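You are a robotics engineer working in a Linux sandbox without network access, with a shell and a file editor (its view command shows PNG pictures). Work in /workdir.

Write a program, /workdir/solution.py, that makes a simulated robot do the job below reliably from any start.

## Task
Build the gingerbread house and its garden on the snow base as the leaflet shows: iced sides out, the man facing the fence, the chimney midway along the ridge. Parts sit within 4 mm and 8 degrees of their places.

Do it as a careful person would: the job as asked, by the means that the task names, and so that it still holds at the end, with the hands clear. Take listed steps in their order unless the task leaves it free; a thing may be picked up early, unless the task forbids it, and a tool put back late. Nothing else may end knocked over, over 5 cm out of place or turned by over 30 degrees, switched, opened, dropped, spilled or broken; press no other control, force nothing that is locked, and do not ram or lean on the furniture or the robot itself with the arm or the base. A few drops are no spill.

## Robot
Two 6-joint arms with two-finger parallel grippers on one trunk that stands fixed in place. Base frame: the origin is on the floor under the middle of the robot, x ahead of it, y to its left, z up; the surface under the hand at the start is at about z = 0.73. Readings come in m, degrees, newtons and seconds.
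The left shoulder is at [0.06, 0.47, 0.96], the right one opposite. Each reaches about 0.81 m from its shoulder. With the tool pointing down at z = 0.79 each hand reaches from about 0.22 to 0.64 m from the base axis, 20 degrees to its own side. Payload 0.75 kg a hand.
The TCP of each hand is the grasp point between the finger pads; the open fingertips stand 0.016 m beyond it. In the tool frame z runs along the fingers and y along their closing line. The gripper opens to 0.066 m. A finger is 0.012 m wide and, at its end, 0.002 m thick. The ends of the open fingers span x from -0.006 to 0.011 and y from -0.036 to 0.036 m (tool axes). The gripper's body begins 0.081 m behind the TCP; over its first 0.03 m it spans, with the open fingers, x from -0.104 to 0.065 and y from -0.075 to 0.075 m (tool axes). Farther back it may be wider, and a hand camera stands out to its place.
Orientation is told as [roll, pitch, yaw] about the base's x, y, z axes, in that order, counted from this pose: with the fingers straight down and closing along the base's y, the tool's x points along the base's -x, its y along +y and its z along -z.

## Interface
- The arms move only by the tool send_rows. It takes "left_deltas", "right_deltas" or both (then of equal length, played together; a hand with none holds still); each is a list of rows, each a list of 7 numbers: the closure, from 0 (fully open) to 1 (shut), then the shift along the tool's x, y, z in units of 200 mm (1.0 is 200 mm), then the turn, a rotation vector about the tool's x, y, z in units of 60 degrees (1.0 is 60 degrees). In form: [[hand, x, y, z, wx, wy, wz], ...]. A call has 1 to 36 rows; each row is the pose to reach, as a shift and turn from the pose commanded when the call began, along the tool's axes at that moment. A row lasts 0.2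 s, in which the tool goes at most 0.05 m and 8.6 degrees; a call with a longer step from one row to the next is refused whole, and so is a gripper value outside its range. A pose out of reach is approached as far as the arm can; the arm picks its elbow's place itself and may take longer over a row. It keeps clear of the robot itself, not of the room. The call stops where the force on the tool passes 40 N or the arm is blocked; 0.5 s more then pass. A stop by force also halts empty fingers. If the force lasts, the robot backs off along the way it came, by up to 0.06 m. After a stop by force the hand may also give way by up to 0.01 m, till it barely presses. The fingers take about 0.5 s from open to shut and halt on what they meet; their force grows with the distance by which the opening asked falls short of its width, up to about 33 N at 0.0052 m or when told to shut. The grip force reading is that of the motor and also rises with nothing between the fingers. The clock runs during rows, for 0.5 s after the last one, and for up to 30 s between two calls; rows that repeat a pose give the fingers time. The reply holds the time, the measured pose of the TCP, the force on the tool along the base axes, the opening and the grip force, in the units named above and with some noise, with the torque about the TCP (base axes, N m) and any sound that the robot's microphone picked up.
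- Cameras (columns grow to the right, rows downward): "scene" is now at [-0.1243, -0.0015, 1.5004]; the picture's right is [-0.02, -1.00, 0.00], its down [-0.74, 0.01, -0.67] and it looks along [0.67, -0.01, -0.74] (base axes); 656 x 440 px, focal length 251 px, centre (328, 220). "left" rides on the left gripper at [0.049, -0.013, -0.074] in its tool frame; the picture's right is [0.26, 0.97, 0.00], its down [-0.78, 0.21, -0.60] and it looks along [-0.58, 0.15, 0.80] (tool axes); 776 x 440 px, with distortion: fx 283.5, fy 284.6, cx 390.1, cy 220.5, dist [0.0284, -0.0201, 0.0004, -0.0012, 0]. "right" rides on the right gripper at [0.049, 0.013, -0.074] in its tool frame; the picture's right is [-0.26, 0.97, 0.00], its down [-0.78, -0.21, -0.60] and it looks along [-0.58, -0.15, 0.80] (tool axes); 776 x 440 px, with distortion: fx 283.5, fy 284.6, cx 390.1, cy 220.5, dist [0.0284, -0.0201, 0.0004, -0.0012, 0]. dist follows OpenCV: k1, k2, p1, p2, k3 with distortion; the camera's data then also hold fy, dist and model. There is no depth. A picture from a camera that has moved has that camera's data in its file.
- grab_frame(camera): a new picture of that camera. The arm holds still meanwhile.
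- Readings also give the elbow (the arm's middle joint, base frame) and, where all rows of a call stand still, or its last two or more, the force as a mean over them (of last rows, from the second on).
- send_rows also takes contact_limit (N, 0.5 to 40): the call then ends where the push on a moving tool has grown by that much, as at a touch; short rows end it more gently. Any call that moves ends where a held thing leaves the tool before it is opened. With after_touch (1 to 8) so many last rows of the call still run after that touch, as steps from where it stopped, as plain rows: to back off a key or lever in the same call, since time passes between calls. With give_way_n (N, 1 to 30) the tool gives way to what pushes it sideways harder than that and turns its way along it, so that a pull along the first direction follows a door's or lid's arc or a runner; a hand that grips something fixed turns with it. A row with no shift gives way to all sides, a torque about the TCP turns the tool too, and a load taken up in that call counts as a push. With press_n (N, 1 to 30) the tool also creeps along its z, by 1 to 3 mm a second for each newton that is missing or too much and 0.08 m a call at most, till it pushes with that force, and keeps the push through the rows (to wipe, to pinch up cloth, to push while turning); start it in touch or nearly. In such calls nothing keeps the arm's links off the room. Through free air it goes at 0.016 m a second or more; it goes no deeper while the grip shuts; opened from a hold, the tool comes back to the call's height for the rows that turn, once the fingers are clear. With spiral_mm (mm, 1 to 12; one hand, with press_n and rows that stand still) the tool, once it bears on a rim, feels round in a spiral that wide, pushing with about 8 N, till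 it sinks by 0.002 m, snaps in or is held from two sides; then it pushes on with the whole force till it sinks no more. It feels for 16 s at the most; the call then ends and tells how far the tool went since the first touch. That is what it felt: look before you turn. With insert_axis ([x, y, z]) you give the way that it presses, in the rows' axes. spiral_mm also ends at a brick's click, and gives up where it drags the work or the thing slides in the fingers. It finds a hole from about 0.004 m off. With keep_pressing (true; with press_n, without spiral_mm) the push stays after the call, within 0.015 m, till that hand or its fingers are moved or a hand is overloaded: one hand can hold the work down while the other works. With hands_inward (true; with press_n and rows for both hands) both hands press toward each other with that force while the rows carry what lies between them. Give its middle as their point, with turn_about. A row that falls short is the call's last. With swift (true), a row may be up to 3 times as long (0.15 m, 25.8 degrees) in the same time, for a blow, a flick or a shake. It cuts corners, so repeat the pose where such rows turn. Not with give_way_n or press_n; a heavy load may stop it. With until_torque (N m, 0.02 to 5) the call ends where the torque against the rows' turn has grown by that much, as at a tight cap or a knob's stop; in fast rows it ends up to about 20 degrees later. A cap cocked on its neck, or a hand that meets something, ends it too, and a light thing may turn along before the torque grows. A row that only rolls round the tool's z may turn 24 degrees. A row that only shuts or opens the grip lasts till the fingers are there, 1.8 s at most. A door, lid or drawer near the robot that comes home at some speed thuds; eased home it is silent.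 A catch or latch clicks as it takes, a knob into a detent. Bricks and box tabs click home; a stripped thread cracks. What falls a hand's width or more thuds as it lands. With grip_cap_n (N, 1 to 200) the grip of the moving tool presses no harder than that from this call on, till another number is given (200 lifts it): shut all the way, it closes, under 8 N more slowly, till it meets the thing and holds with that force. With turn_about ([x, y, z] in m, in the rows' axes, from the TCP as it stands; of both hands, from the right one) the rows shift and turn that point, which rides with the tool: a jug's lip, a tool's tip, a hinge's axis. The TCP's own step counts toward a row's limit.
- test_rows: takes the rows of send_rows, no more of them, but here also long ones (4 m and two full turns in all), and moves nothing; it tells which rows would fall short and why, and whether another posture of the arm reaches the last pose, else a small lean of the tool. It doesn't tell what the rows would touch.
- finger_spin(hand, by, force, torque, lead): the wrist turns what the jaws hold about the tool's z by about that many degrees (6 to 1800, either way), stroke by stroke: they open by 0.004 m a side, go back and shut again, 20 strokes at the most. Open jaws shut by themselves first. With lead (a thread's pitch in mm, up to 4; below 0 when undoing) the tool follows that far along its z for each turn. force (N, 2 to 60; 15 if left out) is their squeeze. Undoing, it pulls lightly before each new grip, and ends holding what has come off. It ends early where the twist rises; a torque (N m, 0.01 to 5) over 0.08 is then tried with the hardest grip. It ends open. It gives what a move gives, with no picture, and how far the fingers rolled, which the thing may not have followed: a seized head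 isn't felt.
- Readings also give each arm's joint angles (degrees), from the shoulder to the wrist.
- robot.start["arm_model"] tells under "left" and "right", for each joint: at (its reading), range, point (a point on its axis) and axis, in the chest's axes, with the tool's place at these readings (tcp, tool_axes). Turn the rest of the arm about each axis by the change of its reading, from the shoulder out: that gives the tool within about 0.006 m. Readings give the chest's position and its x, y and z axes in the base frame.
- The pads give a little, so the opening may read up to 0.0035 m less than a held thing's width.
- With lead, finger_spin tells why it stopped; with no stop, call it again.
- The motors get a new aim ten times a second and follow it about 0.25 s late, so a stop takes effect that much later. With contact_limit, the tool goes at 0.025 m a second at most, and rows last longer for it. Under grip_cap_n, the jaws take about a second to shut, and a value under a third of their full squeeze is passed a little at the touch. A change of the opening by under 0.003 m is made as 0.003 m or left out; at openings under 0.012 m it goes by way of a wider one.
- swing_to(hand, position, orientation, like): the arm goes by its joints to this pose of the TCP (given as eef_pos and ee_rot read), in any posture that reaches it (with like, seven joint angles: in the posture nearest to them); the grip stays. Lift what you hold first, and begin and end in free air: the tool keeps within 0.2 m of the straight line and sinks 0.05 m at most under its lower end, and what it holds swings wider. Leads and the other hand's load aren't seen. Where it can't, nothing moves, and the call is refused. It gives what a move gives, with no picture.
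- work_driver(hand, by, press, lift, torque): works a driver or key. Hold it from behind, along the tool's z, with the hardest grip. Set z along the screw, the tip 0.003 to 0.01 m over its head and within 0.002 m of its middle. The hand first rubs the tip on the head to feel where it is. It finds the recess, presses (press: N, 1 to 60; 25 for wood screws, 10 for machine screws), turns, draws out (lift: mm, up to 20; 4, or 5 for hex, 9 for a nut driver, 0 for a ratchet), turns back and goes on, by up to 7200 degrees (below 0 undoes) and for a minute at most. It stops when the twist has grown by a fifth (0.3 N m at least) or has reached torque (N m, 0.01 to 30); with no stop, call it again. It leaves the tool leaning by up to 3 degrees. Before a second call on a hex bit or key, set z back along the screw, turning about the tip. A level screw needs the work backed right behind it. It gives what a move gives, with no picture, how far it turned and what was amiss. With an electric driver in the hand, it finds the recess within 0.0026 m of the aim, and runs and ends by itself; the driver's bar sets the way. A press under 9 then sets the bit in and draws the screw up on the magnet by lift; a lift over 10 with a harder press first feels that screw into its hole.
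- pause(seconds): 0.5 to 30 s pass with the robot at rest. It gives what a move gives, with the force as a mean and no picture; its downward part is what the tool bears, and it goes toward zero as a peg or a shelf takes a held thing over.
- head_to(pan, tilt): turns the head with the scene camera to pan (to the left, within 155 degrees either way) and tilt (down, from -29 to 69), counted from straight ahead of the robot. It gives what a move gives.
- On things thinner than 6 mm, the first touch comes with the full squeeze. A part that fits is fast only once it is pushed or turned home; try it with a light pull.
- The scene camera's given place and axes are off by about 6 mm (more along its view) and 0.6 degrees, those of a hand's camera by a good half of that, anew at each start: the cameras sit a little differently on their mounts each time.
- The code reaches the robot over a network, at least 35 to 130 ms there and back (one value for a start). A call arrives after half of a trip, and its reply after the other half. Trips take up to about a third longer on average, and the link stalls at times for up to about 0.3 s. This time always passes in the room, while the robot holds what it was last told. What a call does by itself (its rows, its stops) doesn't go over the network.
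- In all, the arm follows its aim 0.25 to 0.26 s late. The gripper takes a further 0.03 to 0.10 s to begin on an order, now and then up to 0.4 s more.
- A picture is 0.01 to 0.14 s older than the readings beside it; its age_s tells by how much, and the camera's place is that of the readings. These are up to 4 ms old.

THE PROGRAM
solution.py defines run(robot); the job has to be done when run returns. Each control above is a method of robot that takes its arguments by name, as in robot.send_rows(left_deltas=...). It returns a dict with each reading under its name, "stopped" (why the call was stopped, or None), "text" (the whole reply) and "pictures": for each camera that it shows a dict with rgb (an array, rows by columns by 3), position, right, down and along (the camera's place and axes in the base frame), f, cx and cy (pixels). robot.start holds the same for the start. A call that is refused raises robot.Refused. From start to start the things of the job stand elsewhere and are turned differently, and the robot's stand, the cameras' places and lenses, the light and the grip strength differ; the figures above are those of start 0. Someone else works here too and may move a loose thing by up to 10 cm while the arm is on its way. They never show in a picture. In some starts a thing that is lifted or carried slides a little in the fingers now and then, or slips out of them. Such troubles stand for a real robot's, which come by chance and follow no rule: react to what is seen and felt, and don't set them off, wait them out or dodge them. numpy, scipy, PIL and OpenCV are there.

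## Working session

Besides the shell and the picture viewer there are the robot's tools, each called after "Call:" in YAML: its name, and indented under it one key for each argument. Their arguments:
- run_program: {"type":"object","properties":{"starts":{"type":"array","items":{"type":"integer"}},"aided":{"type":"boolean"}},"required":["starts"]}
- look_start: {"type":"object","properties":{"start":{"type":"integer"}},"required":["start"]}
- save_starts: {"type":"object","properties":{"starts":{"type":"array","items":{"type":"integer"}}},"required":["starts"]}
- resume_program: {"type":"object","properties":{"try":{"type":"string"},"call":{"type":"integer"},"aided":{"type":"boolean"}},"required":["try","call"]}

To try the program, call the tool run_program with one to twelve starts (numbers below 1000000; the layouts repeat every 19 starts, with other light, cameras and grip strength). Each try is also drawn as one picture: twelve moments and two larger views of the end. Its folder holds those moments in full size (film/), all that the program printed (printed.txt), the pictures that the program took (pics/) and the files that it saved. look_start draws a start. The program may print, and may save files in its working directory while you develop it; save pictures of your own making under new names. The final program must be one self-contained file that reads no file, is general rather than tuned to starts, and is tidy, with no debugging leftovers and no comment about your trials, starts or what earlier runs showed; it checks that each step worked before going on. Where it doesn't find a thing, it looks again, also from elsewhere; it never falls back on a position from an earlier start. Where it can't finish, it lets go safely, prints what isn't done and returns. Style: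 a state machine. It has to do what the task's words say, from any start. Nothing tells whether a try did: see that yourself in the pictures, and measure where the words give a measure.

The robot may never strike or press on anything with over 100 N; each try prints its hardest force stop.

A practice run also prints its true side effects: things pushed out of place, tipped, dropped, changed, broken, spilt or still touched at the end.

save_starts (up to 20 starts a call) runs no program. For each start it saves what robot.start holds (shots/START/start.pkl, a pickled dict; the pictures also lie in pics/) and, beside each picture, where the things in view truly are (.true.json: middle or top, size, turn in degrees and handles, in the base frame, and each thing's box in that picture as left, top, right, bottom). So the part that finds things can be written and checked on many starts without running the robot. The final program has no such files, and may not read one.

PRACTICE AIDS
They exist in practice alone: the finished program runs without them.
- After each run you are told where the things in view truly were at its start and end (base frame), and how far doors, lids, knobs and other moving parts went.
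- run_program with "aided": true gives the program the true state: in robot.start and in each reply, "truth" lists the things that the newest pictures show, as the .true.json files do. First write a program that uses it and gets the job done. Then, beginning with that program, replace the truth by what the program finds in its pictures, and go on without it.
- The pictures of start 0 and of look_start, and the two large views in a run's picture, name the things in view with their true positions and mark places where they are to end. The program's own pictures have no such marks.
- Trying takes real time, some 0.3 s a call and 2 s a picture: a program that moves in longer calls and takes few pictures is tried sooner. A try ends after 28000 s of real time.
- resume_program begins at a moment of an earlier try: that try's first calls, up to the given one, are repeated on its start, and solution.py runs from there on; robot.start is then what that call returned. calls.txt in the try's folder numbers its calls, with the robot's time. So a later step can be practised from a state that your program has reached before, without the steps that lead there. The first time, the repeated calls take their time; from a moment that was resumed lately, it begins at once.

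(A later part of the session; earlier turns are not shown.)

```bash
cd /workdir && cat src/f_motion.py src/z_dev.py
```

```text
# ---------------------------------------------------------------- driving the arms

class Dropped(Exception):
    """What a hand held has left it."""


class Blocked(Exception):
    """A move was stopped."""


class NoWay(Blocked):
    """No way was found for a move, so it wasn't begun."""


def read_joints(reply, hand):
    """Joint angles, sharpened by the finer reading of the tool's pose."""
    q = np.radians(np.delete(reply[hand + "_joint angles"], 2)) * JOINT_SIGNS[hand]
    turned = Rotation.from_euler("xyz", reply[hand + "_ee_rot"], degrees=True).as_matrix()
    tool, model = pose(turned @ FINGERS_DOWN, np.array(reply[hand + "_eef_pos"]) * 1000), forward(hand, q)
    weights = np.repeat([1 / 0.1, 1 / np.radians(0.05)], 3)
    slopes = adjoint(inverse(model)) @ joint_twists(hand, q) * weights[:, None]
    system = np.r_[slopes, np.eye(6) / np.radians(0.04)]
    return q + np.linalg.lstsq(system, np.r_[to_twist(inverse(model) @ tool) * weights, np.zeros(6)])[0]


def lag(hand, q, way):
    """How far each joint's aim must lie from where it is to stop, given its way (-1, 0 or 1)."""
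    tool, points, _ = chain(hand, q)
    levers = np.diff([points[1], points[2], points[3], tool[:3, 3]], axis=0) @ spin(Z * q[0])[:, 0]
    load = levers @ (1, 0.7, 0.15) / 1000
    ahead = np.array([0.12, 0.15 - 1.2 * load, -0.15, 0.15, 0.12, 0.1])
    back = np.array([-0.12, -0.35 - 4.0 * load, -0.75, -0.15, -0.24, -0.1])
    return np.radians((ahead + back) / 2 + way * (ahead - back) / 2)


def rows_between(hand, a, b, pace):
    """How many rows (a fraction) the way between two joint poses takes at a pace in mm a row."""
    distance, angle = gap(forward(hand, a), forward(hand, b))
    return max(distance / pace, angle / 7.0, np.degrees(np.abs(b - a).max()) / 9.0)


def paced(hand, path, pace):
    """Resamples a path of joint poses into rows that start and end gently."""
    marks = np.cumsum([0] + [rows_between(hand, a, b, pace) + 1e-9 for a, b in zip(path, path[1:])])
    ramp = [0.35, 0.7] if marks[-1] > 2.5 else []
    steps = np.array(ramp + [1] * max(1, int(np.ceil(marks[-1] - 2 * sum(ramp)))) + ramp[::-1])
    at = np.cumsum(steps) / steps.sum() * marks[-1]
    return list(np.array([np.interp(at, marks, column) for column in np.array(path).T]).T)


class Rig:
    """Plays joint paths on the robot, making up for the joints' sag and friction."""

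    def __init__(self, robot, world):
        self.robot, self.world = robot, world
        self.closure = dict.fromkeys(HANDS, 0.0)
        self.way = {name: np.zeros(6) for name in HANDS}
        self.note(robot.start)
        self.aim = {name: self.resting_aim(hand) for name, hand in world.hands.items()}
        for name, hand in world.hands.items():
            hand.view = View(robot.start["pictures"][name])

    def note(self, reply):
        for name, hand in self.world.hands.items():
            hand.place_at(read_joints(reply, name))
            hand.opening, hand.squeeze = reply[name + "_opening"] * 1000, reply[name + "_gripper_force"]

    def resting_aim(self, hand):
        return hand.joints.read + lag(hand.name, hand.joints.read, self.way[hand.name])

    def aims_for(self, hand, path):
        aims, last, way = [], hand.joints.read.copy(), self.way[hand.name]
        for q in path:
            changed = ((q - last) * way > 0) | (np.abs(q - last) > np.radians(0.12))
            way[changed], last[changed] = np.sign(q - last)[changed], q[changed]
            aims.append(q + lag(hand.name, q, way))
        return aims

    def play(self, paths, free=True, shakes=None):
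        """Moves hands through rows of joint poses; in free air it learns from where they stop."""
        if any(q is None for path in paths.values() for q in path):
            raise NoWay("out of reach")
        count = max(len(path) for path in paths.values())
        before = {hand: hand.joints.read for hand in paths}
        aims = {hand: np.array(self.aims_for(hand, path + path[-1:] * (count - len(path))))
                + (0 if shakes is None else shakes) for hand, path in paths.items()}
        self.send(aims)
        for hand in paths:
            moved = np.abs(hand.joints.read - before[hand]) > np.radians(0.15)
            error = self.resting_aim(hand) - self.aim[hand.name]
            slack = np.abs(lag(hand.name, hand.joints.read, 1) - lag(hand.name, hand.joints.read, -1))
            stuck = np.where(error * self.way[hand.name] < 0, error, error - error.clip(-slack, slack))
            self.aim[hand.name] = self.aim[hand.name] + free * 0.7 * np.where(moved, error, stuck)

    def send(self, aims):
        rows, last = {hand: [] for hand in aims}, {hand: self.aim[hand.name] for hand in aims}
        for step in zip(*aims.values()):
            sizes = [gap(forward(hand.name, last[hand]), forward(hand.name, q)) for hand, q in zip(aims, step)]
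            parts = int((np.array(sizes) / (48, 8.2)).max()) + 1
            for hand, q in zip(aims, step):
                rows[hand] += list(np.linspace(last[hand], q, parts + 1)[1:])
                last[hand] = q
        for first in range(0, len(rows[hand]), 36):
            self.call({hand: some[first:first + 36] for hand, some in rows.items()})

    def call(self, aims, **options):
        deltas = {}
        for hand, some in aims.items():
            origin = inverse(forward(hand.name, self.aim[hand.name]))
            units = np.repeat([200, np.radians(60)], 3)
            deltas[hand.name + "_deltas"] = [
                [self.closure[hand.name], *(to_twist(origin @ forward(hand.name, q)) / units).tolist()] for q in some]
            self.aim[hand.name] = some[-1]
        try:
            reply = self.robot.send_rows(**deltas, **options)
        except self.robot.Refused as refusal:
            reply = dict(self.robot.pause(seconds=0.5), stopped=str(refusal))
        self.note(reply)
        trouble = reply["stopped"]
        for hand in aims:
            if reply["stopped"] or hand.name + " hand out of reach" in reply["text"]:
                short = gap(forward(hand.name, self.aim[hand.name]), forward(hand.name, self.resting_aim(hand)))
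                trouble = trouble or (short[0] > 10 or short[1] > 4) and "the arm fell short"
                self.way[hand.name][:] = 0
                self.aim[hand.name] = self.resting_aim(hand)
        if self.world.holder() and not any(hand.held and hand.grips() for hand in self.world.hands.values()):
            raise Dropped()
        if trouble:
            raise Blocked(trouble)

    def set_opening(self, hand, opening):
        """The fingers go to this opening during the hand's next move."""
        self.closure[hand.name] = float(np.clip(1 - opening / FULL_OPENING, 0, 1))

    def grip(self, hand, opening, **options):
        self.set_opening(hand, opening)
        self.call({hand: [self.aim[hand.name]]}, **options)

    def line(self, hand, goal, start=None):
        """Joint poses along a straight line of the tool."""
        origin = hand.tool.world() if start is None else start
        count = int(max(np.array(gap(origin, goal)) / (10, 4))) + 1
        path = [hand.solve(blend(origin, goal, k / count)) for k in range(count + 1)]
        path[0] = hand.joints.read if start is None else path[0]
        if any(q is None for q in path) or np.abs(np.diff(path, axis=0)).max() > 1.5:
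            raise NoWay("out of reach")
        return path

    def glide(self, hand, goal, pace=12.0, free=True):
        self.play({hand: paced(hand.name, self.line(hand, goal), pace)}, free)

    def settle(self, hand, tool, point, tolerance, tries=3):
        """Corrects the tool's pose until a point on it is within a tolerance along its axes."""
        for _ in range(tries):
            miss = carry(inverse(tool) @ hand.tool.world(), point) - point
            if (np.abs(miss) < tolerance).all():
                break
            self.glide(hand, tool, pace=4.0)

    def step(self, hand, step, rows=1):
        """Turns some joints a little; the others' aims go to the middle of their friction, so that they stay put."""
        before = self.resting_aim(hand)
        self.way[hand.name] = np.sign(step) * (np.abs(step) > np.radians(0.02))
        start = self.aim[hand.name] + self.resting_aim(hand) - before
        self.call({hand: list(np.linspace(start, start + step, rows + 1)[1:])})

    def nudge(self, hand, point, goal, way, tolerance=0.6):
        """Brings a point on the tool onto a line through a goal by the wrist, whose steps are the finest."""
        across = np.linalg.svd(way[None])[2][1:]
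        for _ in range(6):
            at = carry(hand.tool.world(), point)
            miss, slopes = across @ (goal - at), across @ hand.joints.slopes(at) * (0, 0, 0, 1, 1, 0)
            if np.linalg.norm(miss) < tolerance:
                break
            step = slopes.T @ np.linalg.solve(slopes @ slopes.T + 60 ** 2 * np.eye(2), miss)
            self.step(hand, 0.7 * step.clip(-0.012, 0.012))

    def dip(self, hand, point, goal, beyond):
        """Lowers a point on the tool through a goal by the shoulder alone, so that it keeps to a true arc."""
        arc, pushes = hand.joints.slopes(goal)[:, 1], 0
        for _ in range(6):
            left = (goal - carry(hand.tool.world(), point)) @ unit(arc)
            pushes += left < 1
            if left < -0.7 * beyond or pushes > 2:
                break
            if left >= 1:
                self.nudge(hand, point, goal, arc, 0.8)
            self.step(hand, np.eye(6)[1] * min(left + beyond, 3.5) / np.linalg.norm(arc), 4)

    def look(self, hand):
        hand.view = View(self.robot.grab_frame(camera=hand.name)["pictures"][hand.name])
        read = backward(hand.name, hand.view.stated @ inverse(camera_mount(hand.name)))
        if read is not None and np.abs(read - hand.joints.read).max() < np.radians(2):
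            hand.place_at(read)

    def look_around(self, *pan_and_tilt):
        if pan_and_tilt:
            self.note(self.robot.head_to(pan=pan_and_tilt[0], tilt=pan_and_tilt[1]))
        head = self.world.head
        head.view = View(self.robot.grab_frame(camera="scene")["pictures"]["scene"])
        head.camera.settle(None, head.view.stated, spread((6, 6, 10), 0.6))
        return head

# ================================================================ development recorder
import pickle, time, traceback, sys, builtins, io, zlib, base64
np.set_printoptions(precision=1, suppress=True, linewidth=200)
LOG = dict(calls=[], obs=[], states=[], snaps={})
TRUTH = {}
NOTES = []
_T0 = time.time()
_out = None


def print(*a, **k):
    global _out
    if _out is None: _out = open('trace.txt', 'w')
    builtins.print(*a, file=_out, flush=True)
    if a and str(a[0]).startswith(('blocked', 'not done')): NOTES.append('%s %s' % (TAP.n, ' '.join(map(str, a)).replace('blocked: ', '')[:34])) if not globals().get('PARTIAL') or a[0][0] == 'b' or 'lol' in str(a) else 0


class Tap:
    def __init__(s, robot):
        s.robot, s.start, s.Refused, s.n, s.t = robot, robot.start, robot.Refused, 0, 0
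        LOG['start'] = s.strip(robot.start)

    def strip(s, r):
        r = dict(r)
        if r.get('pictures'): r['pictures'] = {c: {k: v for k, v in p.items() if k != 'rgb'} for c, p in r['pictures'].items()}
        return r

    def __getattr__(s, name):
        if name.startswith('__'): raise AttributeError(name)
        def f(**kw):
            r = getattr(s.robot, name)(**kw); s.n += 1; s.t = r.get('t', s.t)
            LOG['calls'].append((name, kw, s.strip(r)))
            if name == 'grab_frame': LAST[kw['camera']] = s.n
            if r.get('truth'): TRUTH['now'] = r['truth']; TRUTH['n'] = s.n
            if r.get('stopped'): print('   STOP', s.n, r['stopped'])
            for l in r.get('text', '').split('\n'):
                if 'heard' in l: print('   TEXT', s.n, l); NOTES.append('%d %s' % (s.n, l[7:22]))
            return r
        return f


LAST = {}
def _brief(M): return np.r_[M[:3, 3], np.degrees(to_twist(M)[3:])]
def _who(sight): return getattr(sight, 'name', 'scene')


def _true_error(spot, truth):
    """True offset of the part nearest to a spot, in the base's frame: x y z, yaw, tilt."""
    b = [t for t in truth if t['name'] == 'snow base']
    if not b: return None
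    B = shift(*np.array(b[0]['centre']) * 1000 + (0, 0, 8)) @ turn(Z, b[0]['yaw'])
    key = {'wall': 'side wall', 'man': 'gingerbread man'}.get(spot.kind, spot.kind)
    pts = np.vstack([p.cloud(5.0) for p in SHAPES[spot.kind]]); want = carry(spot.local, (pts.min(0) + pts.max(0)) / 2)
    c = [(np.linalg.norm(d), d, t) for t in truth if key in t['name'] for d in [carry(inverse(B), np.array(t['centre']) * 1000) - want]]
    if not c: return None
    n, d, t = min(c, key=lambda e: e[0])
    if spot.kind == 'lollipop' and n > 190: return None
    return np.r_[d, wrap(2 * (t['yaw'] - b[0]['yaw'] - heading(spot.local))) / 2 * (spot.kind != 'lollipop'), t['tilt']]


def _wrap_observe():
    old_match, old, old_hunt, old_id = World.match, World.observe, World.hunt, World.identify
    seen = {}
    def match(self, sight, thing, slack=0.0):
        m = old_match(self, sight, thing, slack); seen.setdefault(_who(sight), []).append(m); return m
    def observe(self, sights, thing, *a, **k):
        seen.clear()
        before = [inverse(s.camera.world()) @ thing.world() for s in sights]
        e = old(self, sights, thing, *a, **k); text = ''
        for s, b in zip(sights, before):
            now = inverse(s.camera.world()) @ thing.world(); ms = seen.get(_who(s))
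            if not ms: continue
            m = min(ms[::-1], key=lambda m: gap(m.place, now)[0] + gap(m.place, now)[1] - m.evidence / 10)
            if m.expected_support < 1: continue
            d = _brief(inverse(b @ shift(*thing.middle)) @ m.place @ shift(*thing.middle))
            text += ' | #%d%s e%.0f q%.2f s%.0f z%.1f d%.1f/%.1f' % (LAST.get(_who(s), 0), _who(s)[0], m.evidence, m.quality, m.expected_support, m.surprise, np.linalg.norm(d[:3]), np.linalg.norm(d[3:]))
            px = m.outline.project(m.place)[0] if len(m.outline.points) else np.zeros((0, 2))
            LOG['obs'].append(dict(n=LAST.get(_who(s), 0), name=thing.name, px=px.astype(np.float16), fit=getattr(m, 'fitting', None), place=m.place, before=b, ok=e > 0 and m.evidence > 0))
        if text: print('      %s %s%s' % (thing.name, 'ok' if e > 0 else 'NO', text))
        return e
    def identify(self, part, clues, near):
        e = old_id(self, part, clues, near); print('    identify', part.name, 'near', near, 'e%.0f' % e, part.centre(), part.world()[:3, 2] * 10, _truth_of(part)); return e
    World.match, World.observe, World.identify = match, observe, identify


def _truth_of(part):
    key = {'wall': 'side wall', 'man': 'gingerbread man'}.get(part.name, part.name)
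    c = [(np.linalg.norm(np.array(t['centre']) * 1000 - part.centre()), k, t) for k, t in enumerate(TRUTH.get('now', [])) if key in t['name']]
    return 'true %s %s %s' % (np.array(min(c)[2]['centre']) * 1000, min(c)[2]['yaw'], min(c)[2]['tilt']) if c else ''


def _statics(world):
    out = {}
    for k, t in enumerate(world.things + [world.table, world.backdrop]): out['p%d' % k] = t.pieces; out['h%d' % k] = t.hull
    return out


def _snapshot(b):
    ids = {id(v): k for k, v in _statics(b.world).items()}
    for s in (*b.world.hands.values(), b.world.head):
        if s.view is not None: ids[id(s.view)] = 'v' + _who(s)
    class P(pickle.Pickler):
        def persistent_id(s, o): return 'c:' + o.__name__ if isinstance(o, type) and o.__module__ == World.__module__ and o.__name__ in globals() else 'none' if isinstance(o, Clues) else 'robot' if o is b.rig.robot else ids.get(id(o))
    f = io.BytesIO(); P(f).dump((b.__dict__, dict(LAST))); return zlib.compress(f.getvalue())


def restore(data, robot, view=lambda who, n: None):
    table = dict(_statics(World()), robot=robot, none=None)
    class U(pickle.Unpickler):
        def persistent_load(s, k): return globals()[k[2:]] if k[:2] == 'c:' else table.get(k)
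    b = Builder.__new__(Builder); b.__dict__, last = U(io.BytesIO(zlib.decompress(data))).load()
    for s in (*b.world.hands.values(), b.world.head): s.view = view(_who(s), last.get(_who(s)))
    return b


def _wrap_state(name):
    old = getattr(Builder, name)
    def state(self, *a):
        print('%s [%s] call %d t=%.0f real=%.0f cpu=%.0f' % (name.upper(), self.spot and self.spot.name, TAP.n, TAP.t, time.time() - _T0, time.process_time()))
        LOG['states'].append((name, self.spot and self.spot.name, TAP.n))
        if name in ('choose', 'steer', 'back_off', 'examine', 'scan', 'inspect', 'post') and not globals().get('DRY'): LOG['snaps'].setdefault((TAP.n, name), _snapshot(self))
        if name in ('note_drop', 'hand_over', 'set_down', 'press') or name == 'survey' and TAP.n: NOTES.append('%d %s %s' % (TAP.n, name[:4], self.part and self.part.name[:5]))
        r = old(self, *a)
        if r and r.__name__ == 'approach': print('    grasp', self.hand.name, _brief(self.grasp.tool), round(self.grasp.cost, 1), 'final' * self.grasp.final, self.part.centre())
        if name in ('grip', 'post', 'align', 'insert') and self.hand.held: print('    held', _brief(inverse(self.hand.grasp.tool @ shift(*TIP)) @ inverse(self.part.local) @ shift(*TIP)), round(self.hand.opening, 1))
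        if name == 'inspect' and self.part.parent is self.world.base:
            mine = carry(self.part.local, self.part.middle) - carry(self.spot.nearest(self.part.local), self.part.middle)
            print('    RESULT', self.spot.name, self.spot.done, 'jams', self.jams, np.array(self.spot.error(self.part, self.world.base)), mine, 'true', _true_error(self.spot, TRUTH.get('now', [])))
            if not self.spot.done or self.jams > 2: NOTES.append('%d %s j%d%s' % (TAP.n, self.spot.name[:10], self.jams, '' if self.spot.done else ' BAD'))
        if name == 'review': print('    errors', [(s.name[:9], *np.round(s.error(s.part, self.world.base), 1).tolist()) for s in self.spots if s.part])
        if name in ('take_bearings', 'slide_base'): print('    base', _brief(self.world.base.world()), [(t['centre'], t['yaw']) for t in TRUTH.get('now', []) if 'base' in t['name']][:1])
        if TAP.n > globals().get('MAX_CALLS', 1600): return None
        return r
    state.__name__ = name
    setattr(Builder, name, state)


def _wrap_short():
    old = Builder.short_of_seat
    def short(self):
        r = old(self); seat = self.seat() @ shift(*self.spot.lead)
        print('      seat #%d' % TAP.n, _brief(inverse(seat) @ self.part.world() @ shift(*self.spot.lead)), LOG['calls'][-1][2].get(self.hand.name + '_contact_force', ''))
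        return r
    Builder.short_of_seat = short
    old_nudge = Rig.nudge
    def nudge(self, hand, point, goal, way):
        n = TAP.n
        def miss():
            d = carry(hand.tool.world(), point) - goal; u = unit(way); return np.r_[d - u * (d @ u), -d @ u]
        a = miss(); old_nudge(self, hand, point, goal, way); print('      nudge #%d' % TAP.n, TAP.n - n, a, miss())
    Rig.nudge = nudge
    old_let = Builder.let_go
    def let_go(self, hand, opening):
        if self.part.name == 'lollipop' and self.part.parent is self.world.base:
            B = inverse(self.world.base.world() @ self.spot.local); L = B @ hand.tool.world() @ HELD[0]; old_grip = self.rig.grip
            def grip(h, opening, **k):
                del self.rig.grip; old_grip(h, opening, **k); M = B @ hand.tool.world() @ HELD[0]
                print('      snug ball', L[:3, 3], 'tip', carry(L, (0, 0, -58))[:2], 'hop', (M - L)[:3, 3], 'y', (B @ hand.tool.world())[:2, 1])
            self.rig.grip = grip
        old_let(self, hand, opening)
    Builder.let_go = let_go
    old_release = Builder.release
    def release(self):
        HELD[:] = [self.part.local]; return old_release(self)
    Builder.release = release


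HELD = []
def run(robot):
    global TAP
    TAP = Tap(robot); _wrap_observe(); _wrap_short()
    src = Builder.__dict__
    names = list(src)
    for name in names[names.index('survey'):]:
        if callable(src[name]) and not name.startswith('_'): _wrap_state(name)
    if 'RESUME' in globals():
        b = restore(base64.b64decode(RESUME[0]), TAP); first = getattr(b, RESUME[1])
        for h in b.world.hands.values(): b.rig.look(h)
    else:
        b = Builder(TAP); first = b.survey
    try:
        b.run(globals().get('dev_setup', lambda b: None)(b) or first)
    except Exception:
        print(traceback.format_exc()); NOTES.append(traceback.format_exc()[-300:])
    finally:
        try:
            TAP.grab_frame(camera='scene')
            errs = {s.name: _true_error(s, TRUTH.get('now', [])) for s in b.spots}
            for k, e in errs.items(): print('FINAL', k, e)
            bad = [k[:10] for k, e in errs.items() if e is not None and np.linalg.norm(e[:3]) < 60 and (np.linalg.norm(e[:3]) > 4 or abs(e[3]) > 8 or abs(e[4] - 45 * ('roof' in k)) > 8)]
        except Exception: bad = ['?']
        pickle.dump(LOG, open('log.pkl', 'wb'))
        builtins.print('NOTES', '; '.join(NOTES)[-700:]); builtins.print('OFF', bad, 'calls', TAP.n, 't', TAP.t, 'real %.0f cpu %.0f' % (time.time() - _T0, time.process_time()))
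```

```bash
cd /workdir && cat src/g_planning.py
```

```text
# ---------------------------------------------------------------- planning

def leaned(hand, tool, pivot, most=50.0, elbow=34.0, hinge=None):
    """The pose, leaning toward the shoulder about a point as little as reach asks, and that lean."""
    axis = unit(np.cross(pivot - SHOULDER[hand.name], Z))
    axis = axis if hinge is None else hinge * np.sign(hinge @ axis)

    def reaches(angle):
        q = backward(hand.name, turn_about(pivot, axis, angle) @ tool)
        return q is not None and np.degrees(q[2]) >= elbow

    low, high = 0.0, 0.0 if reaches(0) else most
    while high - low > 0.2:
        middle = (low + high) / 2
        low, high = (low, middle) if reaches(middle) else (middle, high)
    return turn_about(pivot, axis, high) @ tool, high


def above(hand, point, height, swivel=0.0):
    """A pose that looks down on a point, with the camera on the shoulder's side or swivelled."""
    outward = np.degrees(np.arctan2(*(point - SHOULDER[hand.name])[1::-1]))
    tool = shift(*point + Z * height) @ turn(Z, outward + swivel) @ pose(FINGERS_DOWN)
    return leaned(hand, tool, np.array(point, float), elbow=45.0)[0]


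def gazing(hand, point, azimuth, elevation, distance, overhand=False):
    """A pose whose camera sees a point past the finger tips, from under the hand or over it."""
    eye = camera_mount(hand.name)[:3, 3]
    sight = unit(TIP - eye)
    slant = np.degrees(np.arctan2(-sight[0], sight[2])) * (1 if overhand else -1)
    tool = turn(Z, azimuth) @ turn(Y, elevation - 90 - slant) @ turn(Z, 180 * overhand) @ pose(FINGERS_DOWN)
    return shift(*point) @ tool @ shift(*-eye - distance * sight)


def strain(q):
    """A cost for a posture near the ends of the joints' ranges."""
    if joint_margin(q) < 0:
        return np.inf
    degrees = np.degrees(q)
    return (max(0, 50 - degrees[2]) / 14) ** 2 + (max(0, 35 - degrees[4]) / 10) ** 2 \
        + (max(0, 12 - joint_margin(q)) / 6) ** 2 + (degrees[5] / 250) ** 2


class Obstacles:
    """Convex solids to keep clear of, each given as (pose, hulls)."""

    def __init__(self, solids):
        self.solids = [(inverse(place), hull, carry(place, hull.skin)) for place, hulls in solids for hull in hulls]
        self.bounds = np.array([(skin.min(0), skin.max(0)) for _, _, skin in self.solids])

    def clearance(self, solids, enough=20.0):
        """The least distance from other convex solids, up to enough."""
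        least = enough
        for place, hulls in solids:
            into = inverse(place)
            for hull in hulls:
                corners = carry(place, hull.corners)
                apart = np.maximum(self.bounds[:, 0] - corners.max(0), corners.min(0) - self.bounds[:, 1])
                for k in np.flatnonzero(apart.max(1) < least):
                    frame, other, skin = self.solids[k]
                    least = min(least, hull.distance(carry(into, skin)).min(),
                                other.distance(carry(frame, corners)).min())
        return least


def scenery(world, but=()):
    """All that stands on the table now."""
    return [(thing.world(), [thing.hull]) for thing in world.standing_things(but)] + [(np.eye(4), PLATFORM)]


def route(rig, hand, goal):
    """A joint path to a pose that keeps the arm and its load clear, no higher than need be."""
    start, other = hand.tool.world(), rig.world.other(hand)
    things, other_arm = Obstacles(scenery(rig.world, [hand.held])), Obstacles(other.body())
    berth = 8 if other.held else 20

    def room(tool):
        solids = hand.body(tool) + ([(tool @ hand.held.local, [hand.held.hull])] if hand.held else [])
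        return min(things.clearance(solids), other_arm.clearance(solids, 20 + berth) - berth)

    def risk(path):
        """Whether a path touches something, and how much room it lacks for comfort."""
        lacks = []
        for tool in (hand.tool_at(q) for q in paced(hand.name, path, 12.0)):
            near = [(free, np.linalg.norm(tool[:2, 3] - end[:2, 3])) for end, free in ends]
            least = min([2.0] + [free - 4 + 0.1 * away for free, away in near])
            comfort = min([16.0] + [free - 1.5 + 0.25 * away for free, away in near])
            lacks.append(np.array([least, comfort]) - room(tool))
        touch, lack = np.max(lacks, axis=0)
        return touch > 0, lack

    def via(tool, height, inward):
        if not height:
            return tool
        aside = inward * unit((SHOULDER[hand.name] - tool[:3, 3]) * (1, 1, 0))
        tool = shift(*aside + Z * max(0, height - tool[2, 3])) @ tool
        return leaned(hand, tool, tool[:3, 3], elbow=26.0)[0]

    if joint_margin(hand.solve(goal)) < -3:
        raise NoWay("out of reach")
    if not other.held and other_arm.clearance(hand.body(goal), berth) < berth:
        raise NoWay("the other arm is in the way")
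    ends, options = [(start, room(start)), (goal, room(goal))], []
    heights = min(start[2, 3], goal[2, 3]) + np.arange(30, 300, 30)
    for leave, arrive, height in [(0, 0, 0), *product((0, 130), (0, 130), heights)]:
        try:
            path = rig.line(hand, via(start, height, leave))
            last = rig.line(hand, goal, start=via(goal, height, arrive))
        except NoWay:
            continue
        path += list(np.linspace(path[-1], last[0], 12)[1:-1]) + last
        if min(joint_margin(q) for q in path) > min(-3, joint_margin(path[0]) - 1):
            touches, lack = risk(path)
            options.append((touches, lack + (leave + arrive) / 130, len(options), path))
            if not touches and lack <= 0 or height == heights[-1] and min(options)[:2] < (False, 5):
                break
    if not options or min(options)[0]:
        raise NoWay("no clear way")
    return min(options)[3]


class Spot:
    """Where a part goes and how it is held on its way there.

    It comes in along its own `way` from `hover` mm off, and its point `lead` engages over the last
    `depth` mm. The finger tips hold it `grip` mm above its foot. It fits onto its `mates`, and it
    is let go in the pose `let_go` so that the fingers clear the parts that stand `close`.
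    """

    def __init__(self, name, kind, local, hand, grip, depth=11.0, hover=28.0, way=-Y, lead=(0, -11, 0), mates=(),
                 spins=(0,)):
        self.name, self.kind, self.local, self.hand, self.grip = name, kind, local, hand, grip
        self.depth, self.hover, self.way, self.lead = depth, hover, way, np.array(lead, float)
        self.mates, self.spins, self.close, self.let_go = mates, spins, (), np.eye(4)
        self.slant = {"roof": 3.0, "lollipop": 4.2}.get(kind, 6.0)
        self.part, self.done, self.tries = None, False, 0

    def variants(self):
        """The poses that look alike."""
        return [self.local @ turn(self.way, angle) for angle in self.spins]

    def nearest(self, local):
        return min(self.variants(), key=lambda variant: gap(variant, local)[1])

    def short(self, variant, back):
        """A variant's pose so far back from where it is let go."""
        return self.local @ shift(*-self.way * back) @ self.let_go @ inverse(self.local) @ variant

    def drift(self):
        """How far the parts that it fits onto stand beside their places, where it meets them."""
        point = carry(self.local, self.lead)
        drifts = [carry(mate.part.local @ inverse(mate.nearest(mate.part.local)), point) - point
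                  for mate in self.mates]
        return np.mean(drifts or [np.zeros(3)], axis=0) * (1, 1, 0)

    def error(self, part, base):
        """The distance and angle by which a part is out of this place."""
        local = inverse(base.world()) @ part.world()
        twist = to_twist(inverse(self.nearest(local) @ shift(*part.middle)) @ local @ shift(*part.middle))
        if self.kind == "lollipop":
            twist[5] = 0
        return np.linalg.norm(twist[:3]), np.degrees(np.linalg.norm(twist[3:]))


PUSH = 1.0
CORNER = unit(X + Y)  # of a lollipop's hole


def leaflet():
    """The places on the base, in the order of the leaflet's steps."""
    sides, both_ways = {-1: "left", 1: "right"}, (0, 180)
    walls = [Spot(f"{sides[s]} wall", "wall", standing(45 * s, 35, 0, 90 * s), "left", 44) for s in sides]
    gables = [Spot(kind, kind, standing(0, y, 0, yaw), "left", 92, 33.0, 76.0, lead=(0, 16, 0), mates=walls, spins=spins)
              for kind, y, yaw, spins in (("back gable", 75, 180, (0,)), ("front gable", -5, 0, (0,)))]
    roofs = [Spot(f"{sides[s]} roof panel", "roof", on_slope(s), "left", grip, 10.0, way=-Z, lead=(0, 45, -3), mates=gables)
             for s, grip in zip(sides, (74, 80))]
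    roofs[1].close, roofs[1].let_go = roofs[:1], turn_about((0, 10, -3), X, 6.5)
    chimney = Spot("chimney", "chimney", standing(0, 35, 113.5, 0), "right", 23, 9.0, lead=(0, 5, 0), mates=roofs,
                   spins=both_ways)
    forks = [Spot(f"{sides[s]} forked tree half", "forked tree", standing(102 * s, -40, 0, 0), "right", 16, spins=both_ways)
             for s in sides]
    points = [Spot(f"{sides[s]} pointed tree half", "pointed tree", standing(102 * s, -40, 0, 90), "right", 51, 28.0, 64.0,
                   lead=(0, 14, 0), mates=[fork], spins=both_ways) for s, fork in zip(sides, forks)]
    for spot in points:
        spot.close, spot.let_go = spot.mates, shift(y=8)
    sweets = [Spot(f"{sides[s]} lollipop", "lollipop", shift(108 * s, 70, 46), "right", 0, 9.5, way=-Z, lead=(0, 0, -58),
                   spins=range(0, 360, 15)) for s in sides]
    for spot in sweets:
        spot.let_go = shift(z=2.5) @ turn_about(spot.lead, np.cross(Z, CORNER), 1.0)
    man = Spot("man", "man", standing(-36, -52, 0, 0), "right", 33)
    man.let_go = turn_about((0, -5, 0), X, 5)
    fences = [Spot(f"{sides[s]} fence", "fence", standing(56 * s, -95, 0, 0), "right", 13) for s in sides]
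    return walls + gables + roofs + [chimney] + forks + points + sweets + [man] + fences


class Grasp:
    """The tool's pose in a part's frame, and the part's width between the fingers.

    The tool may lean by `give` degrees to reach the part, and `sink` so far beyond it as to feel
    the top that it lies on. Only a `final` grasp puts a part in its place.
    """

    def __init__(self, tool, width, cost, play=16.0, give=0.0, sink=0.0, final=False):
        self.tool, self.width, self.cost, self.opening = tool, width, cost, width + play
        self.give, self.sink, self.final = give, sink, final

    def depth(self, part):
        """How far the fingers reach over the part."""
        points = carry(inverse(self.tool), part.hull.skin)
        return TIP[2] - points[np.abs(points[:, 0]) < 30, 2].min()

    def sweep(self):
        """The gripper on its way to and from the part."""
        return [solid for back in (0, 25) for solid in gripper(self.tool @ shift(z=-back), self.opening)]


ON_BALL = shift(-TIP[0], 0, -10)


def pinch(tips, bearing, facing):
    """The tool with its tips at a point of a plate's faces; at a bearing of 0 it comes from the top."""
    return shift(*tips) @ turn(Z, bearing) @ turn(X, 90) @ turn(Z, facing) @ shift(*-TIP)


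def grasps(spot):
    """The ways to hold a part so that it can be put in this place."""
    if spot.kind == "lollipop":
        return [Grasp(turn(Z, twirl) @ turn(X, 180) @ turn(Y, -tilt) @ ON_BALL, 22.0, (tilt / 35) ** 2, final=True)
                for twirl in range(0, 360, 15) for tilt in range(0, 51, 10)]
    found = []
    for facing in (0, 90, 180, 270) if spot.kind == "chimney" else (0, 180):
        width = (32.0 if facing % 180 else 24.0) if spot.kind == "chimney" else 6.0
        for tilt, higher in product(range(-40, 41, 5), (0, 5, 10) if spot.kind == "man" else (0,)):
            tool = pinch((0, spot.grip + higher), 0, facing) @ turn_about(TIP, Y, -tilt)
            cost = (tilt / (32 if tilt > 0 else 20)) ** 2 + (higher / 8) ** 2
            found.append(Grasp(tool, width, cost, give=10.0, final=True))
    return found


# Where a part that lies flat can be pinched by its edges: middle, closing direction, width, play.
EDGES = {"wall": [((s * 50.1, 48), 0, 11.8, 5.5) for s in (-1, 1)],
         "back gable": [((s * 54.6, 17), 0, 10.8, 5.5) for s in (-1, 1)],
         "roof": [((s * 51.1, 45), 0, 13.8, 5.5) for s in (-1, 1)],
         "forked tree": [((0, 22), 0, 43, 14), ((0, -7), 0, 28, 14)],
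         "pointed tree": [((0, 22), 0, 43, 14), ((0, 41), 0, 30, 14)],
         "man": [((0, 32), 0, 39, 14), ((0, 47), 0, 19, 12), ((0, 4), 0, 28, 14)],
         "fence": [((x, 11), 90, 44, 14) for x in (-13, 0, 13)]}
EDGES["front gable"] = EDGES["back gable"] + [((s * 37, 18), 0, 46, 12) for s in (-1, 1)]


def edge_grasps(part):
    found, angles = [], list(product(range(-40, 41, 10), range(-18, 19, 6), (0, 180), (0, 180)))
    for (middle, closing, width, play), (tilt, sway, side, flip) in product(EDGES.get(part.name, ()), angles):
        rise = np.sin(np.radians(np.abs([tilt, sway])))
        depth = 2.5 - 5.2 * rise[0] - (width + play) / 2 * rise[1]
        if (width + play / 2) * rise[1] < 3.5:
            tool = (shift(*middle) @ turn(Z, closing - 90 + flip) @ turn(Y, side) @ shift(z=depth)
                    @ turn(X, sway) @ turn(Y, tilt) @ shift(*-TIP))
            cost = 1 + (tilt / 25) ** 2 + (sway / 9) ** 2 + np.linalg.norm(middle - part.middle[:2]) / 30
            found.append(Grasp(tool, width, cost, play, sink=2.0))
    return found


def face_grasps(part):
    """Grasps of a part's faces from all round it; of a lollipop, grasps of its stick."""
    if part.name == "lollipop":
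        return [Grasp(shift(z=-down) @ turn(Z, twirl) @ turn(Y, 90 - tilt) @ turn(Z, flip) @ ON_BALL, 4.0,
                      (tilt / 40) ** 2 + abs(down - 42) / 10, play=20.0)
                for down, twirl, tilt, flip in product((24, 42), range(0, 360, 30), (0, 25, 50), (0, 180))]
    found, slab, steps = [], part.pieces[0], np.arange(-90.0, 90)
    for bearing, aside in product(range(0, 360, 30), range(-36, 37, 12)):
        across, back = turn(Z, bearing)[:2, :2].T
        line = part.middle[:2] + aside * across - np.outer(steps, back)
        solid = np.all([slab.colour_at(slab.lower, line + side * across) >= 0 for side in (-3, 3)], axis=0)
        first, depth = solid.argmax(), 16 if part.radius < 50 else 22
        if solid[first:first + depth].all():
            cost = np.linalg.norm(line[first + depth] - part.middle[:2]) / 25
            found += [Grasp(pinch(line[first + depth], bearing, facing), slab.high - slab.low, cost, play=18.0)
                      for facing in (0, 180)]
    if part.name == "chimney":
        found += [Grasp(shift(y=26) @ turn(X, bearing) @ pinch((0, -3), 0, facing), 32.0, 0.5)
                  for bearing, facing in product(range(0, 360, 15), (90, 270))]
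    return found


def ball_grasps(part):
    """Grasps of a lollipop's ball from any side but that of its stick."""
    tools = [turn(Z, twirl) @ turn(X, 180) @ turn(Y, tilt) @ turn(Z, roll) @ shift(-TIP[0], 0, -11.5)
             for twirl, tilt, roll in product(range(0, 360, 15), range(45, 136, 15), range(0, 360, 15))]
< truncated lines 290-308 >
..., part, grasp):
    """The tool's pose for taking a part, and its lean: a plate in a slot follows a little of that."""
    tool = part.world() @ grasp.tool
    return leaned(hand, tool, carry(tool, TIP), grasp.give, 38.0, part.world()[:3, 0]) if grasp.give else (tool, 0.0)


def reaching(hand, part, grasp):
    tool, lean = taking(hand, part, grasp)
    return grasp.cost + strain(hand.solve(tool)) + strain(hand.solve(shift(z=22) @ tool)) / 2 + (lean / 3) ** 2


def squeezing_in(hand, part, grasp, obstacles):
    tool = taking(hand, part, grasp)[0]
    return crowding(min(obstacles.clearance(hand.body(tool @ shift(z=-back), grasp.opening), 9) for back in (0, 20)))


def placing(world, hand, spot, grasp, obstacles):
    """The cost of putting a part in its place by a grasp, and the best of the place's variants."""
    options = []
    for local in spot.variants():
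        tools = [world.base.world() @ spot.short(local, back) @ grasp.tool for back in (2, spot.depth + 18)]
        options.append((sum(strain(hand.solve(tool)) for tool in tools) * 0.75, local, tools[0]))
    cost, best = cheapest(options, lambda _, tool: crowding(obstacles.clearance(hand.body(tool, grasp.width + 8), 9)))
    return cost, best and best[0]


def final_grasps(world, hand, spot, obstacles):
    """The costs of and the grasps by which a hand can put a part in its place."""
    rated = [(grasp.cost + placing(world, hand, spot, grasp, obstacles)[0], grasp) for grasp in grasps(spot)]
    return sorted((entry for entry in rated if entry[0] < np.inf), key=lambda entry: entry[0])


def plan_pick(world, part, spot, obstacles):
    """The cheapest way to take a part, as its cost and (hand, grasp); a final grasp if one will do."""
    def direct(hand, grasp):
        cost = squeezing_in(hand, part, grasp, obstacles)
        return cost + placing(world, hand, spot, grasp, obstacles)[0] if cost < np.inf else cost

    def rated(some):
        return [(reaching(hand, part, grasp) + world.rng.random() * spot.tries, hand, grasp)
                for hand, grasp in product(world.hands.values(), some)]

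    best = cheapest(rated(grasps(spot)), direct)
    if best[0] < 25 or not any(final_grasps(world, hand, spot, obstacles) for hand in world.hands.values()):
        return best
    some = edge_grasps(part) + ball_grasps(part) + (face_grasps(part) if part.name != "lollipop" else [])
    cost, found = cheapest(rated(some), lambda hand, grasp: squeezing_in(hand, part, grasp, obstacles))
    return min(best, (cost + 25, found), key=lambda entry: entry[0])


def plan_handover(world, giver, spot, obstacles):
    """The other hand's grasp of the held part, and the pose in which the part is held out to it."""
    part, taker = giver.held, world.other(giver)
    hold = Grasp(inverse(part.local), giver.grasp.width, 0.0, giver.grasp.opening - giver.grasp.width)

    def clash(holding, grasp):
        return crowding(holding.clearance(grasp.sweep(), 15) / 1.5 - 2)

    def taking_back(grasp):
        following = Obstacles(grasp.sweep())
        return min(25, cheapest(givers[:12], lambda final: clash(following, final))[0])

    takers, givers = (final_grasps(world, hand, spot, obstacles) for hand in (taker, giver))
    holding = Obstacles(hold.sweep())
    options = [(cost + clash(holding, grasp), grasp) for cost, grasp in takers]
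    for grasp in face_grasps(part) if takers or givers else ():
        cost = grasp.cost + clash(holding, grasp) + 8
        if cost < np.inf:
            options.append((cost + taking_back(grasp), grasp))

    def meeting(grasp, place):
        arms = giver.body(place @ hold.tool), taker.body(place @ grasp.tool @ shift(z=-20))
        rooms = [Obstacles(arms[k]).clearance(arms[1 - k][-1:], 45) for k in (0, 1)]
        return crowding(min(*rooms, obstacles.clearance(arms[0] + arms[1], 45)) / 3 - 6)

    places = [pose(rotation, world.rng.uniform((290, -130, 890), (400, 130, 1030))) @ shift(*-part.middle)
              for rotation in Rotation.random(1200, random_state=world.rng).as_matrix()]
    places = [(strain(giver.solve(place @ hold.tool)) + (place[2, 3] - 890) / 70, place) for place in places]
    places = [(cost + strain(giver.solve(place @ hold.tool @ shift(z=-50))), place) for cost, place in places if cost < 8]
    meetings = [(cost + more + sum(strain(taker.solve(place @ grasp.tool @ shift(z=-back))) for back in (0, 70)), grasp, place)
                for cost, grasp in sorted(options, key=lambda entry: entry[0])[:8] for more, place in places]
    return cheapest(meetings, meeting)[1]


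def plan_set_down(world, hand):
    """The tool's pose that brings the held part down onto a free, level patch."""
    part, options = hand.held, []
    standing = Obstacles(scenery(world, [part, world.mat, world.table, world.base, *world.racks.values()])
                         + world.other(hand).body())
    everything = Obstacles(scenery(world, [part]))
    points = carry(world.mat.world(), lifted(np.mgrid[-120:121:40, -360:361:40].reshape(2, -1).T, 0))
    for point, swivel in product(np.c_[points[:, :2], world.heights(points[:, :2])], (-60, 0, 60)):
        tool = above(hand, point, 40.0, swivel)
        lowest = min(carry(tool @ part.local, part.hull.corners)[:, 2].min(), carry(tool, TIP)[2] - 3)
        tool = shift(z=point[2] + 1.5 - lowest) @ tool
        options.append((strain(hand.solve(tool)) + np.linalg.norm((point - SHOULDER[hand.name])[:2]) / 100, tool))

    def crowded(tool):
        solids = hand.body(tool) + [(tool @ part.local, [part.hull])]
        return crowding(standing.clearance(solids, 72) / 8 - 1) if everything.clearance(solids, 1) > 0 else np.inf

    return cheapest(options, crowded)[1]


def plan_watch(world, worker, part, place, tools):
    """Poses for the idle hand, best first, whose camera adds to what the worker's tells of a part.

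    The worker takes these tool poses, and holds the part at that place in the first of them.
    """
    watcher = world.other(worker)
    near_worker = Obstacles([solid for tool in tools for solid in worker.body(tool, worker.grasp.opening)])
    near_things = Obstacles(scenery(world))
    fixed = [(thing.world(), thing.pieces) for thing in world.things if thing.located and thing is not part]
    fixed += worker.body(tools[0])

    def information(hand, tool, more=()):
        into = inverse(tool @ hand.camera.local)
        others = [(into @ where, pieces) for where, pieces in [*fixed, *more]]
        return Outline(hand.view, into @ place, part.pieces, others, limit=80).information(into @ place)

    known = information(worker, tools[0]) / 4 + np.linalg.inv(about(part.middle, spread(3, 5)))
    levers = np.array([adjoint(shift(*-corner))[:3] for corner in part.hull.corners])
    point, options = carry(place, part.middle) - 12 * Z, []
    views = product(range(0, 360, 20), (22, 32, 42), (165, 200, 245, 290), (False, True))
    for k, tool in enumerate([watcher.tool.world()] + [gazing(watcher, point, *view) for view in views]):
        cost = strain(watcher.solve(tool)) / 2 + 0.7 * bool(k)
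        if cost < np.inf:
            body = watcher.body(tool, FULL_OPENING)
            cost += crowding((near_worker.clearance(body, 45) - 20) / 2.5) + crowding(near_things.clearance(body, 30) - 18)
        if cost < 8:
            doubt = np.linalg.inv(known + information(watcher, tool, body))
            options.append((cost + 2 * np.log(np.einsum("pij,jk,pik->p", levers, doubt, levers).mean()), k, tool))
    return [tool for _, _, tool in sorted(options)]


def in_sight(view, solids, points):
    """Which points, given like the solids in a camera's frame, it shows well."""
    shown = (points[:, 2] > 40) & view.inside(view.pixels(points), 25) & (np.linalg.norm(points, axis=1) < 420)
    shown[shown] = cast(points[shown], solids)[0] > 0.98
    return shown


def plan_look(world, points, weights, earlier=()):
    """Hands and poses, best first, that show the most weight of some points, from a new side."""
    points, weights = points[np.argsort(-weights)[:250]], np.sort(weights)[::-1][:250]
    nearness = np.exp(-(np.linalg.norm(points[:, None] - points, axis=-1) / 90) ** 2)
    target, options = points[(nearness @ weights).argmax()], []
    things = [(thing.world(), thing.pieces) for thing in world.standing_things([world.table, world.backdrop])]
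    obstacles = Obstacles(scenery(world))
    for hand, *view in product(world.hands.values(), range(0, 360, 30), (40, 60, 80), (195, 260), (False, True)):
        tool = gazing(hand, target, *view)
        cost = strain(hand.solve(tool)) / 2 + view[2] / 130 + (80 - view[1]) / 60
        if cost < 8:
            body, camera = hand.body(tool, FULL_OPENING), tool @ hand.camera.local
            cost += crowding(obstacles.clearance(body, 30) - 18)
            cost += sum(4 * np.exp((unit(eye - target) @ unit(camera[:3, 3] - target) - 1) * 6) for eye in earlier)
        if cost < 12:
            solids = [(inverse(camera) @ place, pieces) for place, pieces in things + body]
            shown = in_sight(hand.view, solids, carry(inverse(camera), points))
            options.append((cost - 6 * np.log(weights @ shown + 1e-9), len(options), hand, tool))
    return [option[2:] for option in sorted(options)]


class Search:
    """Points on the table, weighted by how likely a missing part is to lie there unseen."""

    def __init__(self, world, part, overview):
        grid = carry(world.mat.world(), lifted(np.mgrid[-200:241:16, -480:481:16].reshape(2, -1).T, 0))[:, :2]
        self.part, self.points = part, np.c_[grid, world.heights(grid) + 6]
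        self.least = 60 if part.name == "lollipop" else part.radius ** 2 / 8
        self.cameras, self.patches, self.clues = [], [], None
        self.weights = self.round(part.centre(), 60)
        for _, point in overview.blobs(part.colour, 2 * self.least):
            self.weights += self.round(point, 25) * 3

    def round(self, point, radius):
        return 1 / (1 + (np.linalg.norm((self.points - point)[:, :2], axis=1) / radius) ** 2) ** 2

    def take_in(self, clues):
        """Ticks off what a picture shows; tells whether it holds a new patch of the part's colour."""
        self.clues = clues
        self.cameras.append(clues.camera)
        self.weights[in_sight(clues.view, clues.solids, carry(inverse(clues.camera), self.points))] *= 0.05
        patches = [point for _, point in sorted(clues.blobs(self.part.colour, self.least), key=lambda blob: -blob[0])
                   if self.round(point, 20).max() > 0.5 and all(np.linalg.norm(point - old) > 25 for old in self.patches)]
        self.patches += patches[:1]
        return bool(patches)


# The base is slid into each arm's reach by shut finger tips that sit in two of its free slots.

PINS = {side: [np.array([side * 106, -40, -6.0]), np.array([side * 68, -95, -6.0])] for side in (-1, 1)}
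STAGES = {"left": (112.0, -90.0), "right": (0.0, -38.0)}


def stage(world, name):
    """Where the base has to be for one hand to build on it."""
    mat, (y, yaw) = world.mat.world(), STAGES[name]
    x = max(425.0, mat[0, 3] - MAT_SIZE[0] / 2 + 68)
    return shift(x, y, mat[2, 3] + BASE_THICKNESS) @ turn(Z, yaw)


def slide_path(world, start, goal, swing):
    """Poses of the base on its way to a goal's position, turning by a swing and keeping between the racks."""
    low, high = (pick(carry(world.racks[name].world(), world.racks[name].hull.corners)[:, 1])
                 for pick, name in ((max, "garden rack"), (min, "plate rack")))
    count, path = int(max(abs(swing) / 4, gap(start, goal)[0] / 9)) + 2, []
    for k in np.linspace(0, 1, count):
        turned = turn(Z, swing * k) @ pose(start[:3, :3])
        half = carry(turned, world.base.hull.corners)[:, 1].max() + 8
        x, y, z = start[:3, 3] + (goal[:3, 3] - start[:3, 3]) * (k, k, 0)
        path.append(shift(x, y + (np.clip(y, low + half, high - half) - y) * min(1, 6 * k), z) @ turned)
    return path


class Pin:
    """How one hand's shut fingers stand in a slot of the base."""

    def __init__(self, hand, point, flip, tilt, sway):
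        self.hand, self.point = hand, point
        self.cost = (tilt / 25) ** 2 + (sway / 10) ** 2
        self.local = (shift(*point) @ turn(X, sway) @ turn(Y, tilt * np.sign(point[0])) @ turn(Z, flip)
                      @ pose(FINGERS_DOWN) @ shift(*-TIP))

    def tool(self, base):
        return leaned(self.hand, base @ self.local, carry(base, self.point), 40.0, 42.0)[0]

    def rate(self, path, built):
        """Adds the cost of following the base, on which the built parts stand."""
        self.tools = [self.tool(base) for base in path]
        joints = [self.hand.solve(tool) for tool in self.tools]
        self.cost += max(strain(q) for q in joints)
        if self.cost < np.inf:
            in_base = [inverse(base) @ tool for base, tool in zip(path, self.tools)]
            self.cost += max((tool[1, 2] / 0.25) ** 2 + (tool[0, 2] / 0.5) ** 2 for tool in in_base)
            self.cost += crowding(min(built.clearance(gripper(tool, 0.0), 14) for tool in in_base) - 5)
            self.cost += np.inf if np.abs(np.diff(joints, axis=0)).max() > 2 else 0
        return self


def plan_slide(world, goal, spots):
    """A path of the base toward a goal, as far as two pins can take it, and those pins."""
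    start, options = world.base.world(), []
    placed = [(spot.part.local, [spot.part.hull]) for spot in spots if spot.done]
    built = Obstacles(placed + [(shift(z=-100), [world.base.hull])])
    free = {side: [point for point in points if built.clearance([(shift(*point), FINGERS[1][:1])]) > 0]
            for side, points in PINS.items()}
    wanted = wrap(heading(goal) - heading(start))
    for share in (1, 0.75, 0.5, 0.33, 0.2, -0.4):
        if abs(wanted * share) > 115 or share < 0 and abs(wanted) < 130:
            continue
        path = slide_path(world, start, goal, wanted * share)
        few = [path[k] for k in np.linspace(0, len(path) - 1, 4).astype(int)]
        for side in (-1, 1):
            left, right = (sorted((Pin(hand, point, flip, tilt, sway).rate(few, built) for point in free[s]
                                   for flip in (0, 180) for tilt in (0, 15, 30) for sway in (0, 12)),
                                  key=lambda pin: pin.cost)[:8]
                           for hand, s in zip(world.hands.values(), (side, -side)))
            for a, b in ((a, b) for a in left for b in right if a.cost + b.cost < np.inf):
                room = min(Obstacles(gripper(one, 0.0)).clearance(gripper(two, 0.0), 50)
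                           for one, two in zip(a.tools, b.tools))
                cost = a.cost + b.cost + crowding((room - 20) / 3) + 12 * (1 - share)
                options.append((cost + 300 / np.linalg.norm(a.point - b.point), len(options), path, (a, b)))
    if not options or min(options)[0] == np.inf:
        raise NoWay("the base is out of reach")
    return min(options)[2:]
```

```bash
cd /workdir && cat exp/x_lol.py exp/lol4.sh
```

```text
def dev_setup(b):
    for s in b.spots:
        if s.kind != 'lollipop': s.tries = TRIES
    left = [8]
    def review(b):
        if not left[0]: return b.finish
        left[0] -= 1
        b.attempts.clear()
        for s in b.spots:
            if s.kind == 'lollipop' and s.done: s.done, s.tries = False, 0
        return b.choose
    Builder.review = review
MAX_CALLS = 520
PARTIAL = True
#!/bin/sh
grep -E "^ALIGN|snug |RESULT|grasp|^LODGE|nudge #" runs/$1/trace.txt | awk '/grasp/{h=substr($2,1,1); next} /^ALIGN/{printf "\n%s %s %s",substr($2,2,1),h,$5; q=0; next} /^LODGE/{q=1; next} /nudge/{if(q) printf " N%s",$3; next} /snug/{sub(/.*snug/,""); printf "%s",$0; next} /RESULT/{sub(/true.*/,""); sub(/.*lollipop/,""); sub(/jams [0-9]/,""); printf " =>%s",$0}' | sed 's/  */ /g; s/\[ /[/g'
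```

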